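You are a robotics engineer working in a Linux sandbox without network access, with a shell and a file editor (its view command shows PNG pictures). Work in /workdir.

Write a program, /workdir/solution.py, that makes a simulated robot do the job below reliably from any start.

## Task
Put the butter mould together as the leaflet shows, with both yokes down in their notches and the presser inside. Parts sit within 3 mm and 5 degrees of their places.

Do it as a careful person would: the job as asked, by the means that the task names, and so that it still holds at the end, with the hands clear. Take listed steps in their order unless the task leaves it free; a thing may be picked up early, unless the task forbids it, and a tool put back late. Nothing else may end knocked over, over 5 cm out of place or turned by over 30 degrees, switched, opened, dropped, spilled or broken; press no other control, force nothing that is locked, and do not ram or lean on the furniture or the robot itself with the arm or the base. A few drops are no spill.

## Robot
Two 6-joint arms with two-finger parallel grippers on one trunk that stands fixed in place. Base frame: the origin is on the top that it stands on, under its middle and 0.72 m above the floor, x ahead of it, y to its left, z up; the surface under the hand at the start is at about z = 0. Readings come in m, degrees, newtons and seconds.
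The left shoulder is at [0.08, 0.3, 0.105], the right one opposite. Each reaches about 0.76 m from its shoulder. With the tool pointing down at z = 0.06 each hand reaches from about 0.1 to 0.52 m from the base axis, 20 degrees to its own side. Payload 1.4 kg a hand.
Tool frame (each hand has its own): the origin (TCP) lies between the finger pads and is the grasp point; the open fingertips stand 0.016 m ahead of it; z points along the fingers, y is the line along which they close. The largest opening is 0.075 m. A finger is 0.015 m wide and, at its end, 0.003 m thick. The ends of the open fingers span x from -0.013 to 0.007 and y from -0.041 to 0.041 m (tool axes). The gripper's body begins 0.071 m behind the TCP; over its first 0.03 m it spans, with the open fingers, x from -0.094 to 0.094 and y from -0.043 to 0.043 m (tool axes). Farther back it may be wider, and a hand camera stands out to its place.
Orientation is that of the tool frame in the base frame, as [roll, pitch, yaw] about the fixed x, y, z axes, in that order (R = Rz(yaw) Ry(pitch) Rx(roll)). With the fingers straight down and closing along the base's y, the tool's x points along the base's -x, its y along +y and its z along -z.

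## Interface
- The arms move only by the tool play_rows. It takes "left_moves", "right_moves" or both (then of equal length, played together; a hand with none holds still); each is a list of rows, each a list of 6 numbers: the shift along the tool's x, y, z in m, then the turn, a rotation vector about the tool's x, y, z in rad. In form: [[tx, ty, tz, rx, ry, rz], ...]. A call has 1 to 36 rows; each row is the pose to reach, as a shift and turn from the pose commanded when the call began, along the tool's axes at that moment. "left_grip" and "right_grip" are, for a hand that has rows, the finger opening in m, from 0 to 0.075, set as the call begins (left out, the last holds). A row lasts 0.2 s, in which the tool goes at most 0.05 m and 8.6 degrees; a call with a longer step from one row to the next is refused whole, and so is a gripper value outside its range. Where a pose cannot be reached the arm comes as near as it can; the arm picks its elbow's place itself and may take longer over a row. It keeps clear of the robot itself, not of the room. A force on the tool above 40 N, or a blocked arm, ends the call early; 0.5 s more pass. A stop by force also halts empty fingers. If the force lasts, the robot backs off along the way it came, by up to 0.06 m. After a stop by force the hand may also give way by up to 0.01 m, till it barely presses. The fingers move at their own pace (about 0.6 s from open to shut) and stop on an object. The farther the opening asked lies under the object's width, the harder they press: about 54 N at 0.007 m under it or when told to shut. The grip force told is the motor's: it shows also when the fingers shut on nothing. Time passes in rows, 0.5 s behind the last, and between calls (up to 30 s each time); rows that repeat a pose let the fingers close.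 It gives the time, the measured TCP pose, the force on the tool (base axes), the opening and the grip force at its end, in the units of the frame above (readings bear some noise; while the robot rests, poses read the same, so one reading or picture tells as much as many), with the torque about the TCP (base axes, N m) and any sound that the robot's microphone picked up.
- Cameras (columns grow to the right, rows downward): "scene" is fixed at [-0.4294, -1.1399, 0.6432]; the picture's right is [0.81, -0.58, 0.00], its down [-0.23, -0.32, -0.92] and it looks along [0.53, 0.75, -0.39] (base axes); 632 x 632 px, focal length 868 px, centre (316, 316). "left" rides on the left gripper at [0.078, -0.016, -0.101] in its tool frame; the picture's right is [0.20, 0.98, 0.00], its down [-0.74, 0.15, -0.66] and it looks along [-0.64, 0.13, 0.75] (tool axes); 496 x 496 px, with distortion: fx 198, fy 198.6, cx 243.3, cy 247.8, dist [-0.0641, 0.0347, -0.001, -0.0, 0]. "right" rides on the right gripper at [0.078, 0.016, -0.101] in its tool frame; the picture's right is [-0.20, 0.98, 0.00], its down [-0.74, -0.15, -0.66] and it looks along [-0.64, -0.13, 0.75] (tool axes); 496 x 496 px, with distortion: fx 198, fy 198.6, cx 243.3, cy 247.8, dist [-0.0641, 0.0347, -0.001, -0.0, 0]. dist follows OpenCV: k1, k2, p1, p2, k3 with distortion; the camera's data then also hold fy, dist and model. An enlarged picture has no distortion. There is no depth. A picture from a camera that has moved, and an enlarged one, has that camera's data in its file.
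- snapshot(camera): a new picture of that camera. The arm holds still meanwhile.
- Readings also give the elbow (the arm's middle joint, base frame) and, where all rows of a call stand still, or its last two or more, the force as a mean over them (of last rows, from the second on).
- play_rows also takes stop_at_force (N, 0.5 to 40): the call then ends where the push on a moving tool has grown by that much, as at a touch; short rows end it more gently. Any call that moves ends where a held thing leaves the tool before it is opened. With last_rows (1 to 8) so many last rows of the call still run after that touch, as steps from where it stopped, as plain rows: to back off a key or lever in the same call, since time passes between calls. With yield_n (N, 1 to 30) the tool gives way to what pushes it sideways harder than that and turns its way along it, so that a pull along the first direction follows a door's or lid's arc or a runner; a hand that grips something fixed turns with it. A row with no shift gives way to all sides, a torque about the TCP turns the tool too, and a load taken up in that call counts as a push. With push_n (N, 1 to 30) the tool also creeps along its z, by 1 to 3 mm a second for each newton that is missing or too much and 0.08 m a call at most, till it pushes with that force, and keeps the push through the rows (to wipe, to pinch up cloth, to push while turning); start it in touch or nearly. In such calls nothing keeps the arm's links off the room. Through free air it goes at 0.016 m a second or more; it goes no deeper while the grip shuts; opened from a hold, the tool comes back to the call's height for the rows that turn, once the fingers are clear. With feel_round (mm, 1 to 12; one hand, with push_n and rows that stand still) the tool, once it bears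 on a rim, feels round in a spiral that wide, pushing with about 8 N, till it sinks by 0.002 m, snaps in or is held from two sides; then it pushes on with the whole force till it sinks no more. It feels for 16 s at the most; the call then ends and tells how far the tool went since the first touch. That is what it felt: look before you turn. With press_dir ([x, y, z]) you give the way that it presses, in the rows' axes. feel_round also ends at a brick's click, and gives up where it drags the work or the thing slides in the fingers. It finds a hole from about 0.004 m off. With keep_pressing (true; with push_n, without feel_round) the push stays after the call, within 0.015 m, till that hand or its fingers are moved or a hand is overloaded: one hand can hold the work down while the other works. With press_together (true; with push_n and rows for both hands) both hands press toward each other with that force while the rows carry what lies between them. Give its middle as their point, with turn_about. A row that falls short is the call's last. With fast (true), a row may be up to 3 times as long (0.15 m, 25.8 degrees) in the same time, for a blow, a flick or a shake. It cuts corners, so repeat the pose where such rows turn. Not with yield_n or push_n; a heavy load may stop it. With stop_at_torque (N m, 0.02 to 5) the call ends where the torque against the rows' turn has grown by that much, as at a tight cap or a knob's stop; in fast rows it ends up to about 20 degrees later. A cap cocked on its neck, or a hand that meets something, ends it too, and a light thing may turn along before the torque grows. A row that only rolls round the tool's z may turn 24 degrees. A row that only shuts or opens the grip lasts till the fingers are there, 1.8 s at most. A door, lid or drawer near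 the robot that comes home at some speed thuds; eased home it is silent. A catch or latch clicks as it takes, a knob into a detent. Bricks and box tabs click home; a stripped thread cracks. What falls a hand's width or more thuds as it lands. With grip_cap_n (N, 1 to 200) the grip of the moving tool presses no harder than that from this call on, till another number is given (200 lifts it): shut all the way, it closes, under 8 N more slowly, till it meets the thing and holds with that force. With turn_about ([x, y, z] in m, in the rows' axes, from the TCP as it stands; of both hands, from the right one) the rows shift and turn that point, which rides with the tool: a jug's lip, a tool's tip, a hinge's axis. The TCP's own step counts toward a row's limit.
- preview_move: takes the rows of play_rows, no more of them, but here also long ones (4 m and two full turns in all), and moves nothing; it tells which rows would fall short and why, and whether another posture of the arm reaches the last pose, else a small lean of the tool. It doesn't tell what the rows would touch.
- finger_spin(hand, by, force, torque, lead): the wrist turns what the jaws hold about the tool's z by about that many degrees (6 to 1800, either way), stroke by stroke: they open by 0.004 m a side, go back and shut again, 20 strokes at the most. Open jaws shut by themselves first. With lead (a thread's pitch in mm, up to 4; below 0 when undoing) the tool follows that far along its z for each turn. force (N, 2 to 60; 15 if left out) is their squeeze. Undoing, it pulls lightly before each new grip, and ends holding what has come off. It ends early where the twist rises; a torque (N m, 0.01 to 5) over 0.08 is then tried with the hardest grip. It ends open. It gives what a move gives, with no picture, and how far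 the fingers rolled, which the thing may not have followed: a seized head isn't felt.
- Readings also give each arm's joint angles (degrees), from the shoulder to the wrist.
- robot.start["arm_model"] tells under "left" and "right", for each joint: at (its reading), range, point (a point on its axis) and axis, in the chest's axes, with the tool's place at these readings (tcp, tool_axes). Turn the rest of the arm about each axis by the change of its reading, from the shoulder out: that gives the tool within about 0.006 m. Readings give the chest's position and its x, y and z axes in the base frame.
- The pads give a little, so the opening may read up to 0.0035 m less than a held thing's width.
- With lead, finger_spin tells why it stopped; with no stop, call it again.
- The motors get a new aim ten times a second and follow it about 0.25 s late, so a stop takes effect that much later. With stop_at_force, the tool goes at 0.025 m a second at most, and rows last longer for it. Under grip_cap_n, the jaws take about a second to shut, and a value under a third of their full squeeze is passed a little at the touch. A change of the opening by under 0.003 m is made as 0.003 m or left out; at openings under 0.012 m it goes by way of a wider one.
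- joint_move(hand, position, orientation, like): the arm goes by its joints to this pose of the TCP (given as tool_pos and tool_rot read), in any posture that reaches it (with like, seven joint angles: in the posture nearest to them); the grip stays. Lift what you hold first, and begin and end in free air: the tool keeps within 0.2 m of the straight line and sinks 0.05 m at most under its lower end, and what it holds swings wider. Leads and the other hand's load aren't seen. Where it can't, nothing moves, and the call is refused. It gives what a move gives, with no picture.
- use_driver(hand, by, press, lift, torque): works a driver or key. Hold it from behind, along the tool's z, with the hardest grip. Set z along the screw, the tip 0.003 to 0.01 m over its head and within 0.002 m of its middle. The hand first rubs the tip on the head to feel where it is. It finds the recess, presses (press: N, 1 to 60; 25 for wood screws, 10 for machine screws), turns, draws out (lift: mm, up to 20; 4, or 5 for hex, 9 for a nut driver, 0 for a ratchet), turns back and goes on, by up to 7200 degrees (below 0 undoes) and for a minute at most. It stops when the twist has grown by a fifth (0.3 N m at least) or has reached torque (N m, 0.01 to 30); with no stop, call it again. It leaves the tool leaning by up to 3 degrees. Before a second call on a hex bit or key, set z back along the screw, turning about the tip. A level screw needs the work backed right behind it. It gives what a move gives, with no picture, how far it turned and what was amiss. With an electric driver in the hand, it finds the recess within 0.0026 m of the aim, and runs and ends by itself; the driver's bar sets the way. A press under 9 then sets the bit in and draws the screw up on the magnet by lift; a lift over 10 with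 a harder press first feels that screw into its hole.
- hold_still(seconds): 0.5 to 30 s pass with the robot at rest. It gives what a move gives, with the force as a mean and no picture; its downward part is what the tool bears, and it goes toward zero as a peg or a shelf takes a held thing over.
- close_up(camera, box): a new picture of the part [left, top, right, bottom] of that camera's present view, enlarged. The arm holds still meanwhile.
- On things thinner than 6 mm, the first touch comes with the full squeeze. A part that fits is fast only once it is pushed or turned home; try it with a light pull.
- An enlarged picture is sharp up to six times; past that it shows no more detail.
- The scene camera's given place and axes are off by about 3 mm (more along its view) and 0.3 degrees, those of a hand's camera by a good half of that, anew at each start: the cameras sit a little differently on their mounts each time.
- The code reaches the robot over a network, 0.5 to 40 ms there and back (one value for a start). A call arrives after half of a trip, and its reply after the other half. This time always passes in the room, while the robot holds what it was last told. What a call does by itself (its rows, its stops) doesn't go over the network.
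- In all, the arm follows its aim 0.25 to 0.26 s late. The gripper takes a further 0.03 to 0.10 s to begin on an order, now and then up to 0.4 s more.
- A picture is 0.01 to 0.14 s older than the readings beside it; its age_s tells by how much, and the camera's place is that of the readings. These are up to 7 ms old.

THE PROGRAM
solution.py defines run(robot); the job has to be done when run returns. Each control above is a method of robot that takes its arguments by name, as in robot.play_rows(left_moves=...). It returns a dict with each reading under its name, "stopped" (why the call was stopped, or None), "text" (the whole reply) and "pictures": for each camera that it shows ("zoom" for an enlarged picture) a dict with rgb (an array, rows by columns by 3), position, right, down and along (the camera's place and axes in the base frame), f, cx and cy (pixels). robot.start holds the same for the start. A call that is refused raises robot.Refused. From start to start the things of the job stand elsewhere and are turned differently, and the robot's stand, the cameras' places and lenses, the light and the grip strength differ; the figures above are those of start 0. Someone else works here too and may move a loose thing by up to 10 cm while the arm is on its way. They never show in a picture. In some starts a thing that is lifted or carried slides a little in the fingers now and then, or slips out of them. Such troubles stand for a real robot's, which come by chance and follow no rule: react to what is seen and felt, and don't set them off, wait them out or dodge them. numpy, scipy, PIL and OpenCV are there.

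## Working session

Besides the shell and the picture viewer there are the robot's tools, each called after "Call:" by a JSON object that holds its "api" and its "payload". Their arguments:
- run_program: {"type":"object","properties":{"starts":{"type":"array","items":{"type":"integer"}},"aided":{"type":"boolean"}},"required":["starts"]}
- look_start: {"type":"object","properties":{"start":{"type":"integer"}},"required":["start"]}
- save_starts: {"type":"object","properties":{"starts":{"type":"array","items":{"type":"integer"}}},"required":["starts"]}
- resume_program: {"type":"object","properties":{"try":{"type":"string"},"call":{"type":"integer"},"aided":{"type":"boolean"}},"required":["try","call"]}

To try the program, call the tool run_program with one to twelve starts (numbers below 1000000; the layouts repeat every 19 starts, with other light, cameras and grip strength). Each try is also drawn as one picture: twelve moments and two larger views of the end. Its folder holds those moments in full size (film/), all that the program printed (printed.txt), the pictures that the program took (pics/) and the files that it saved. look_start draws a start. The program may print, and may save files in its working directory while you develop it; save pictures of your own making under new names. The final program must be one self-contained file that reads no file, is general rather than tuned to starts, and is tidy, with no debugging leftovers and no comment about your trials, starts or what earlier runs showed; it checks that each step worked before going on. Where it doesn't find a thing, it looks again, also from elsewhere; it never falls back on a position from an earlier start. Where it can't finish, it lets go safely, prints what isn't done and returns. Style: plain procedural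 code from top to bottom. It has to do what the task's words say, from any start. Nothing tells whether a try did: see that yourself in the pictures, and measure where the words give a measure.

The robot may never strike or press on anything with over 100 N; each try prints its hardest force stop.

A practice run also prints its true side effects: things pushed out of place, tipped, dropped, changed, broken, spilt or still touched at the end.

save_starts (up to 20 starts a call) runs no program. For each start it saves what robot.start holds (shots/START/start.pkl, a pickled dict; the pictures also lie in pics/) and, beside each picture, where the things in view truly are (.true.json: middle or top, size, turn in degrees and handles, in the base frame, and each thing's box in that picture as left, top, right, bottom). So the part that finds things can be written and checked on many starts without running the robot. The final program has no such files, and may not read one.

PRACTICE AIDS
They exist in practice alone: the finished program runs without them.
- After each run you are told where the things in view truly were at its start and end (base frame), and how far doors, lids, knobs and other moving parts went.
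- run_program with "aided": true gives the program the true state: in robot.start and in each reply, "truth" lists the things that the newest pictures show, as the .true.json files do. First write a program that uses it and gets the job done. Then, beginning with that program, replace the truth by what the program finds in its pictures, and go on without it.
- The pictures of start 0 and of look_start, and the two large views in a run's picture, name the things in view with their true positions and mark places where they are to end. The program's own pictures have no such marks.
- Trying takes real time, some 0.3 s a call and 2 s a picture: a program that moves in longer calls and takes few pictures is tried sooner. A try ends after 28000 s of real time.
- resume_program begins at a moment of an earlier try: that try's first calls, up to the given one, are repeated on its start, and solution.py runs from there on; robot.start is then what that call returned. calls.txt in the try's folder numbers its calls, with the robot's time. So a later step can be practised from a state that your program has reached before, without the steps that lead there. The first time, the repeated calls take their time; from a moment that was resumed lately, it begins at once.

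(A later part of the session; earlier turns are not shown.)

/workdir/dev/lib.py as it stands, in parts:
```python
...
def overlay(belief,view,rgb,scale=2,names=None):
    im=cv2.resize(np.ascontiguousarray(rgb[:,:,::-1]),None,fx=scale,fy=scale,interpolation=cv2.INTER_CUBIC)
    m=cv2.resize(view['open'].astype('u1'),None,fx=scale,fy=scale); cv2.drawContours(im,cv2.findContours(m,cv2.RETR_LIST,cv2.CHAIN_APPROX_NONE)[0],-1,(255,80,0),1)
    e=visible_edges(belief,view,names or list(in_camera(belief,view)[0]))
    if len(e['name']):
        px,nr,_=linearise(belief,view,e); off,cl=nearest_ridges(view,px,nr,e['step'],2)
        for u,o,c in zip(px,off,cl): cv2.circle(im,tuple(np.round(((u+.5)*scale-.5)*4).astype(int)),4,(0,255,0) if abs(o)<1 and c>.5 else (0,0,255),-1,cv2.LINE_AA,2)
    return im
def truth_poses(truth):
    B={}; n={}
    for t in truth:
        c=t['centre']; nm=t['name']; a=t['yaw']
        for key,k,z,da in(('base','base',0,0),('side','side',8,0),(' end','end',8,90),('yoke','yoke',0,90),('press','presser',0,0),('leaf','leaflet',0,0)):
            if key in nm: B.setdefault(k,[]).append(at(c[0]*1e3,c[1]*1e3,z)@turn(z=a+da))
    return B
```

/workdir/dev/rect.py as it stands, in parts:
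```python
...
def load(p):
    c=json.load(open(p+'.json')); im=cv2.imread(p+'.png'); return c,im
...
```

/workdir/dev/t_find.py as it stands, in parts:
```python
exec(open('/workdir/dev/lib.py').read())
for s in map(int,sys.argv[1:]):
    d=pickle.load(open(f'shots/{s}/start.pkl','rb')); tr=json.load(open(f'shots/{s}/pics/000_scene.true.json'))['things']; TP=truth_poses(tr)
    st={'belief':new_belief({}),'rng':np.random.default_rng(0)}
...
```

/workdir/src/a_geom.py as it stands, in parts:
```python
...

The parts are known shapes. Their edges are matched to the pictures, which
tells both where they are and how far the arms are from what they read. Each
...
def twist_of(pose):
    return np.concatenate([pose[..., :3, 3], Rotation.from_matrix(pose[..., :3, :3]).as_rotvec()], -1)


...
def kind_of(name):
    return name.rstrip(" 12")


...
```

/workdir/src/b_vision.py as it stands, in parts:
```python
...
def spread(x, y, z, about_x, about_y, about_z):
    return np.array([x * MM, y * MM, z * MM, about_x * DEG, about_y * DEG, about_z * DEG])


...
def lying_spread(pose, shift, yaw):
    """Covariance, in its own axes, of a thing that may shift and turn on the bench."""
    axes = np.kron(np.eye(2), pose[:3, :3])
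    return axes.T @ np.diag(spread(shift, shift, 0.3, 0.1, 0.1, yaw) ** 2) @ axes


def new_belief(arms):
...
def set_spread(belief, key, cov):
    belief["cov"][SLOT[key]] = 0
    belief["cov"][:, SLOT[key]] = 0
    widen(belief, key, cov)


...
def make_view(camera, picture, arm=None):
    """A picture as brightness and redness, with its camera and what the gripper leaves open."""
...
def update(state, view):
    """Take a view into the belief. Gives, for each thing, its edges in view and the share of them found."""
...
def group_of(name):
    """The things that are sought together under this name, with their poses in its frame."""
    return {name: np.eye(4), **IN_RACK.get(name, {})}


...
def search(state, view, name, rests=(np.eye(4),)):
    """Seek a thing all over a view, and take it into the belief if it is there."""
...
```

View /workdir/start0/pics/000_scene.png

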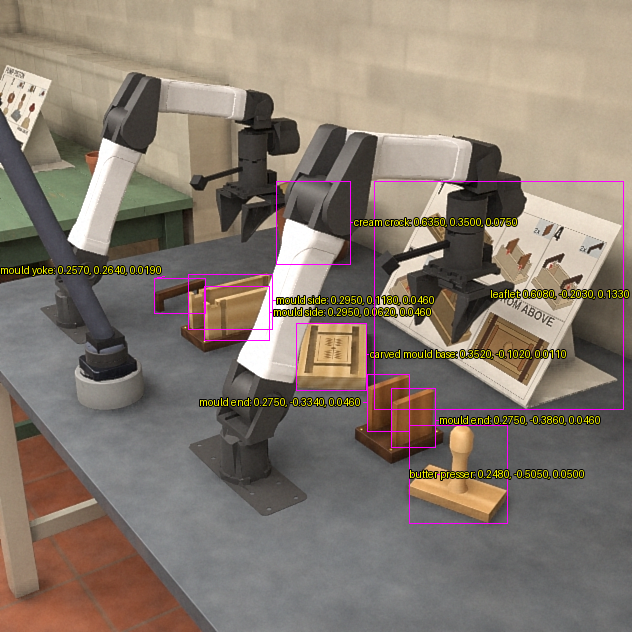

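View /workdir/dev/f2.png

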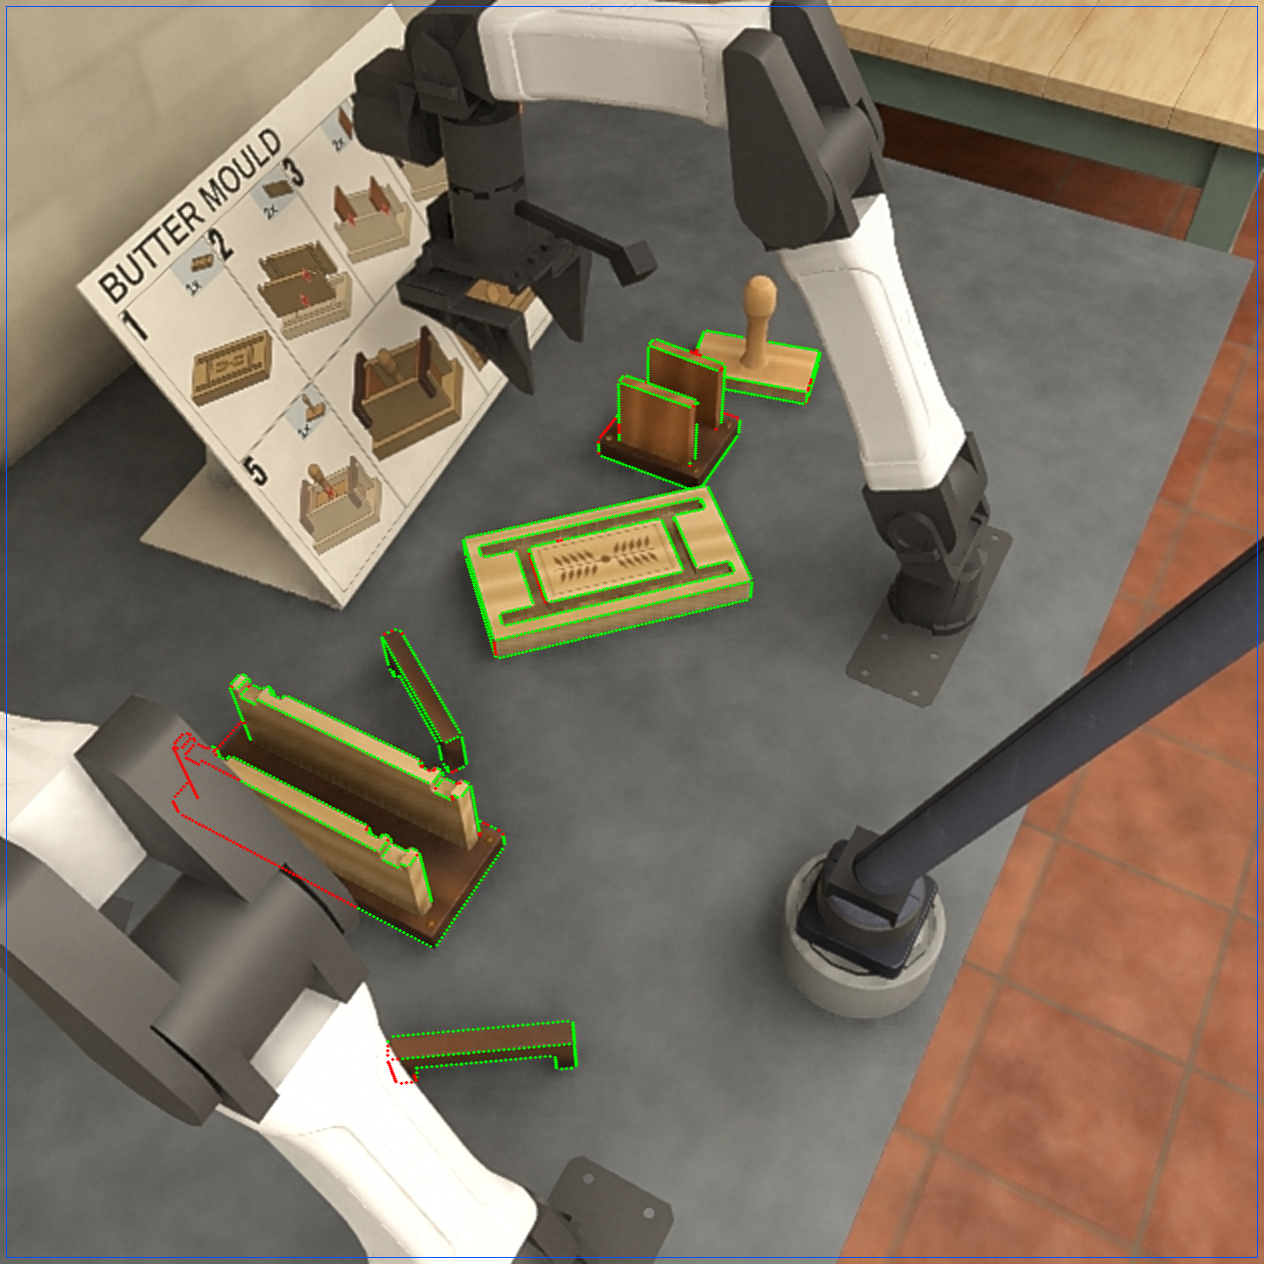

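```bash
cd /workdir && cat shots/2/pics/000_scene.true.json | head -80; ls shots/2/pics runs/005_start1 runs/005_start1/pics | head -60; nproc; free -g
```

```text
{"time_s": 0.0, "things": [{"name": "carved mould base", "centre": [0.299, -0.201, 0.011], "size": [0.204, 0.108, 0.022], "yaw": -135.0, "tilt": 0, "foot_top_z": [0.0, 0.022], "box": [232, 243, 375, 329]}, {"name": "mould side", "centre": [0.345, 0.118, 0.046], "size": [0.184, 0.012, 0.075], "yaw": 0.0, "tilt": 0, "foot_top_z": [0.008, 0.083], "box": [106, 374, 216, 459]}, {"name": "mould end", "centre": [0.325, -0.334, 0.046], "size": [0.01, 0.067, 0.075], "yaw": -90.0, "tilt": 0, "foot_top_z": [0.008, 0.083], "box": [309, 188, 348, 234]}, {"name": "mould yoke", "centre": [0.168, 0.181, 0.019], "size": [0.014, 0.109, 0.038], "yaw": 124.0, "tilt": 0, "foot_top_z": [0.0, 0.038], "box": [195, 511, 288, 541]}, {"name": "mould side", "centre": [0.345, 0.062, 0.046], "size": [0.184, 0.012, 0.075], "yaw": 0.0, "tilt": 0, "foot_top_z": [0.008, 0.083], "box": [115, 338, 239, 426]}, {"name": "mould end", "centre": [0.325, -0.386, 0.046], "size": [0.01, 0.067, 0.075], "yaw": -90.0, "tilt": 0, "foot_top_z": [0.008, 0.083], "box": [324, 170, 362, 215]}, {"name": "mould yoke", "centre": [0.349, -0.02, 0.019], "size": [0.014, 0.109, 0.038], "yaw": -122.0, "tilt": 0, "foot_top_z": [0.0, 0.038], "box": [191, 315, 233, 386]}, {"name": "butter presser", "centre": [0.303, -0.484, 0.05], "size": [0.108, 0.058, 0.1], "yaw": -167.0, "tilt": 0, "foot_top_z": [0.0, 0.1], "box": [348, 138, 409, 201]}, {"name": "leaflet", "centre": [0.58, -0.271, 0.133], "size": [0.42, 0.193, 0.265], "yaw": -84.0, "tilt": 0, "foot_top_z": [0.0, 0.265], "box": [38, 2, 276, 305]}, {"name": "cream crock", "centre": [0.685, 0.35, 0.075], "size": [0.175, 0.167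, 0.15], "yaw": -90.0, "tilt": 0, "foot_top_z": [0.0, 0.15]}, {"name": "butter crock", "centre": [0.695, -0.61, 0.045], "size": [0.124, 0.118, 0.09], "yaw": -90.0, "tilt": 0, "foot_top_z": [0.0, 0.09]}]}runs/005_start1:
calls.txt
film
film.png
log.pkl
pics
printed.txt
solution.py

runs/005_start1/pics:
000_left.json
000_left.png
000_right.json
000_right.png
000_scene.json
000_scene.png
006_scene.json
006_scene.png
007_zoom.json
007_zoom.png
008_zoom.json
008_zoom.png
009_zoom.json
009_zoom.png
010_zoom.json
010_zoom.png
011_zoom.json
011_zoom.png
012_zoom.json
012_zoom.png
013_zoom.json
013_zoom.png
014_zoom.json
014_zoom.png
017_left.json
017_left.png
019_left.json
019_left.png
022_left.json
022_left.png
025_left.json
025_left.png
027_left.json
027_left.png
030_left.json
030_left.png
033_left.json
033_left.png
035_left.json
035_left.png
038_left.json
038_left.png
040_left.json
040_left.png
043_left.json
043_left.png
045_left.json
045_left.png
048_left.json
048_left.png
2
               total        used        free      shared  buff/cache   available
Mem:               3           0           3           0           0           3
Swap:              0           0           0
```

```bash
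cd /workdir && cat > dev/t_slack.py <<'EOF'
exec(open('/workdir/dev/lib.py').read())
# fit only the scene camera, things at their true poses
for s in range(19):
    d=pickle.load(open(f'shots/{s}/start.pkl','rb')); tr=json.load(open(f'shots/{s}/pics/000_scene.true.json'))['things']; TP=truth_poses(tr)
    b=new_belief({}); v=make_view('scene',d['pictures']['scene'])
    set_spread(b,('scene','slack'),np.diag(spread(10,10,30,1,1,1)**2))
    for k,L in TP.items():
        if k=='leaflet': continue
        for i,T in enumerate(L): put(b,k+(' %d'%(i+1) if k in('side','end','yoke') else ''),T,lying_spread(T,.4,.4))
    st={'belief':b,'rng':np.random.default_rng(0)}; seen=update(st,v)
    sl=st['belief']['slack']['scene']; print(s,sl[:3]*1e3,np.degrees(sl[3:]),np.sqrt(np.diag(st['belief']['cov'])[SLOT['scene','slack']])[:3]*1e3,v['given'][:3,3],round(v['f']),' '.join('%.1f'%x[1] for x in seen.values()))
EOF
python3 dev/t_slack.py
```

```text
0 [10.84 -0.98 -0.26] [-0.34 -0.27  0.11] [2.04 2.06 1.7 ] [-0.43 -1.14  0.64] 868 0.9 0.8 0.4 0.7 0.8 0.0 0.7 1.0
1 [ 0.98 -0.44 -4.48] [-0.22 -0.09  0.3 ] [2.86 2.3  1.46] [ 0.06 -0.77  1.03] 810 0.4 0.9 0.6 0.8 0.6 1.0 1.0 0.7
2 [-1.59 -3.81  3.63] [-0.4  -0.28 -0.11] [1.98 2.1  1.06] [-0.07  0.41  0.81] 670 1.0 0.3 0.7 0.6 0.8 0.9 1.0 0.9
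3 [-5.58  1.55  4.53] [ 0.24  0.04 -0.32] [1.98 1.61 0.82] [0.05 0.42 0.93] 739 1.0 0.6 0.7 0.6 0.7 0.9 0.7 0.9
4 [13.66  0.98  2.6 ] [ 0.09 -0.39  0.22] [3.34 3.24 2.01] [-0.42 -1.23  1.15] 868 0.9 0.6 0.4 0.8 0.9 1.0 1.0 1.0
5 [-1.38  0.69  7.16] [-0.34 -0.24 -0.17] [1.92 2.49 0.86] [-0.07  0.47  0.84] 694 0.9 0.5 0.0 0.6 0.9 0.9 1.0 1.0
6 [6.86 7.05 1.08] [ 0.16 -0.13  0.24] [3.26 2.61 1.2 ] [-0.05 -0.82  1.23] 868 0.6 0.9 0.7 0.9 0.5 1.0 1.0 1.0
7 [-4.9  -3.44 -0.94] [-0.28 -0.18 -0.06] [3.1  3.38 2.16] [-0.52  0.94  1.22] 868 1.0 0.8 0.8 0.7 0.8 0.8 0.9 0.8
8 [-1.41 -0.51  1.65] [ 0.02 -0.1  -0.25] [3.31 2.49 1.32] [0.04 0.6  1.16] 868 0.9 0.2 0.7 0.6 0.8 0.7 0.5 0.7
9 [3.31 3.04 2.72] [-0.03 -0.64  0.27] [2.33 1.99 0.81] [ 0.07 -0.48  0.86] 632 0.7 0.9 0.8 0.9 0.6 1.0 1.0 0.0
10 [ 9.51 -3.06  4.02] [-0.07 -0.31  0.15] [2.61 2.85 1.1 ] [-0.44 -0.84  1.11] 868 0.9 0.9 0.8 0.8 0.8 1.0 1.0 0.9
11 [-12.51   7.05   8.53] [ 0.26  0.58 -0.1 ] [3.18 3.05 0.79] [0.14 0.04 1.09] 668 0.9 0.7 0.8 0.8 0.7 0.8 1.0 0.4
12 [-4.32 -2.84 -3.14] [-0.03  0.16  0.13] [3.15 3.41 1.33] [-0.11  0.65  1.27] 868 1.0 0.6 0.1 0.7 0.9 1.0 1.0 1.0
13 [-4.38 -9.76  8.62] [-0.28  0.07 -0.05] [3.43 4.   1.72] [-0.78  0.91  1.1 ] 868 1.0 0.9 0.5 0.8 0.8 1.0 0.4 1.0
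14 [ 8.98 -2.36 -1.6 ] [-0.23 -0.42  0.04] [2.75 3.22 0.97] [-0.19 -0.69  0.89] 546 0.6 0.9 0.6 0.8 0.5 0.2 0.8 1.0
15 [ 9.76 -0.48  0.63] [ 0.01 -0.34  0.11] [3.04 3.03 1.37] [-0.54 -0.73  1.06] 726 0.9 0.9 0.8 0.8 0.7 0.9 1.0 1.0
16 [ 0.66 -4.34 -0.96] [-0.    0.29 -0.06] [2.03 2.28 0.76] [-0.39  0.36  0.69] 598 1.0 0.7 0.8 0.8 0.9 0.6 1.0
17 [ 1.79 -5.95  0.55] [-0.05  0.03 -0.31] [1.89 2.45 1.33] [-0.47  0.67  0.89] 866 1.0 0.8 0.8 0.7 0.9 0.9 0.9 0.3
18 [-0.86 -1.77 -2.02] [-0.16 -0.06  0.28] [1.93 1.88 1.01] [-0.27  0.49  0.65] 632 1.0 0.2 0.6 0.7 0.9 0.9 0.6 0.5
```

```bash
cd /workdir && cat > dev/t_find.py <<'EOF'
exec(open('/workdir/dev/lib.py').read())
for s in map(int,sys.argv[1:]):
    d=pickle.load(open(f'shots/{s}/start.pkl','rb')); tr=json.load(open(f'shots/{s}/pics/000_scene.true.json'))['things']; TP=truth_poses(tr)
    st={'belief':new_belief({}),'rng':np.random.default_rng(0)}
    v=make_view('scene',d['pictures']['scene']); t=time.time(); o=[]
    for n in('base','side rack','end rack','presser','yoke 1','yoke 2'):
        if search(st,v,n):
            m=list(group_of(n))[-1]; T=st['belief']['pose'][m]; X=min(TP[kind_of(m)],key=lambda X:norm((X-T)[:2,3])); e=twist_of(inv(X)@T)
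            sl=st['belief']['slack']['scene']
            print('  ',n,(T-X)[:3,3]*1e3,np.degrees(e[3:]),sl[:3]*1e3,np.degrees(sl[3:]))
    print(s,'%.1fs'%(time.time()-t),' | '.join(o),flush=True)
    cv2.imwrite(f'dev/f{s}.png',overlay(st['belief'],v,d['pictures']['scene']['rgb']))
EOF
python3 dev/t_find.py 2 11 12 14
```

```text
   base [-15.7    4.95   0.04] [   0.01   -0.03 -179.88] [1.38 3.3  5.26] [-0.49  0.18  0.09]
   side rack [-15.25   1.44  -0.03] [-0.02  0.03 -0.52] [3.37 2.5  4.09] [-0.55  0.13  0.28]
   end rack [-20.14   8.8   -0.  ] [-0.    0.   -1.78] [3.07 2.79 2.7 ] [-0.61  0.13  0.29]
   presser [-20.03   9.59   0.02] [  0.01  -0.04 179.19] [3.26 1.98 2.95] [-0.65  0.1   0.28]
   yoke 1 [-15.71   3.84  -0.02] [  0.01   0.02 179.53] [3.79 1.85 2.39] [-0.67  0.08  0.29]
   yoke 2 [-12.     3.76  -0.04] [ -0.01  -0.03 179.29] [3.79 0.7  1.58] [-0.75  0.09  0.3 ]
2 4.4s 
   base [ 1.22 19.19  0.04] [ 0.02 -0.03  0.1 ] [-2.41  2.92  9.85] [-0.53 -0.73 -0.02]
   side rack [ 0.07 14.98 -0.02] [-0.    0.    0.44] [-3.1   3.25 10.06] [-0.5  -0.58 -0.1 ]
   end rack [ 0.43 19.29  0.  ] [-0.    0.01 -0.04] [-3.03  3.86  9.9 ] [-0.52 -0.6  -0.02]
   presser [386.25 330.09   0.03] [-0.01  0.   96.13] [-2.91  3.64 10.  ] [-0.56 -0.59  0.03]
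   yoke 1 [ 0.35 16.93  0.  ] [-0.    0.01  0.22] [-2.95  3.54  9.99] [-0.56 -0.58  0.03]
   yoke 2 [-0.01 15.84  0.01] [  0.01   0.01 179.68] [-3.07  3.72 10.16] [-0.54 -0.57  0.06]
11 3.6s 
   base [ 7.88 22.13 -0.01] [  -0.01   -0.01 -179.07] [-2.1   1.39 -3.81] [-0.31 -0.66  0.  ]
   end rack [ 9.8  24.95 -0.  ] [-0.   -0.   -0.41] [-2.61  1.42 -4.97] [-0.33 -0.67 -0.06]
   presser [11.18 28.4   0.01] [-0.02 -0.    0.47] [-2.66  1.09 -5.17] [-0.36 -0.68 -0.08]
   yoke 1 [ 4.66 19.13 -0.01] [-0.01 -0.    0.83] [-2.51  1.15 -6.46] [-0.39 -0.68 -0.15]
   yoke 2 [ 4.95 22.06 -0.02] [-0.02 -0.01  0.47] [-2.49  0.34 -7.47] [-0.43 -0.67 -0.2 ]
12 4.7s 
   side rack [16.95 -0.78 -0.01] [ 0.01 -0.01 -0.33] [ 2.61 -2.06  4.86] [0.21 0.52 0.1 ]
   end rack [22.62  0.18 -0.02] [ 0.01 -0.01  0.23] [ 5.96 -5.21  5.75] [ 0.22  0.61 -0.76]
   presser [22.75  0.75  0.06] [-0.01 -0.01  0.1 ] [ 6.28 -3.94  8.17] [ 0.27  0.57 -0.61]
   yoke 1 [20.57 -4.14  0.  ] [-0.01  0.01 -0.04] [ 6.75 -3.98  7.58] [ 0.26  0.55 -0.59]
14 8.7s 
```

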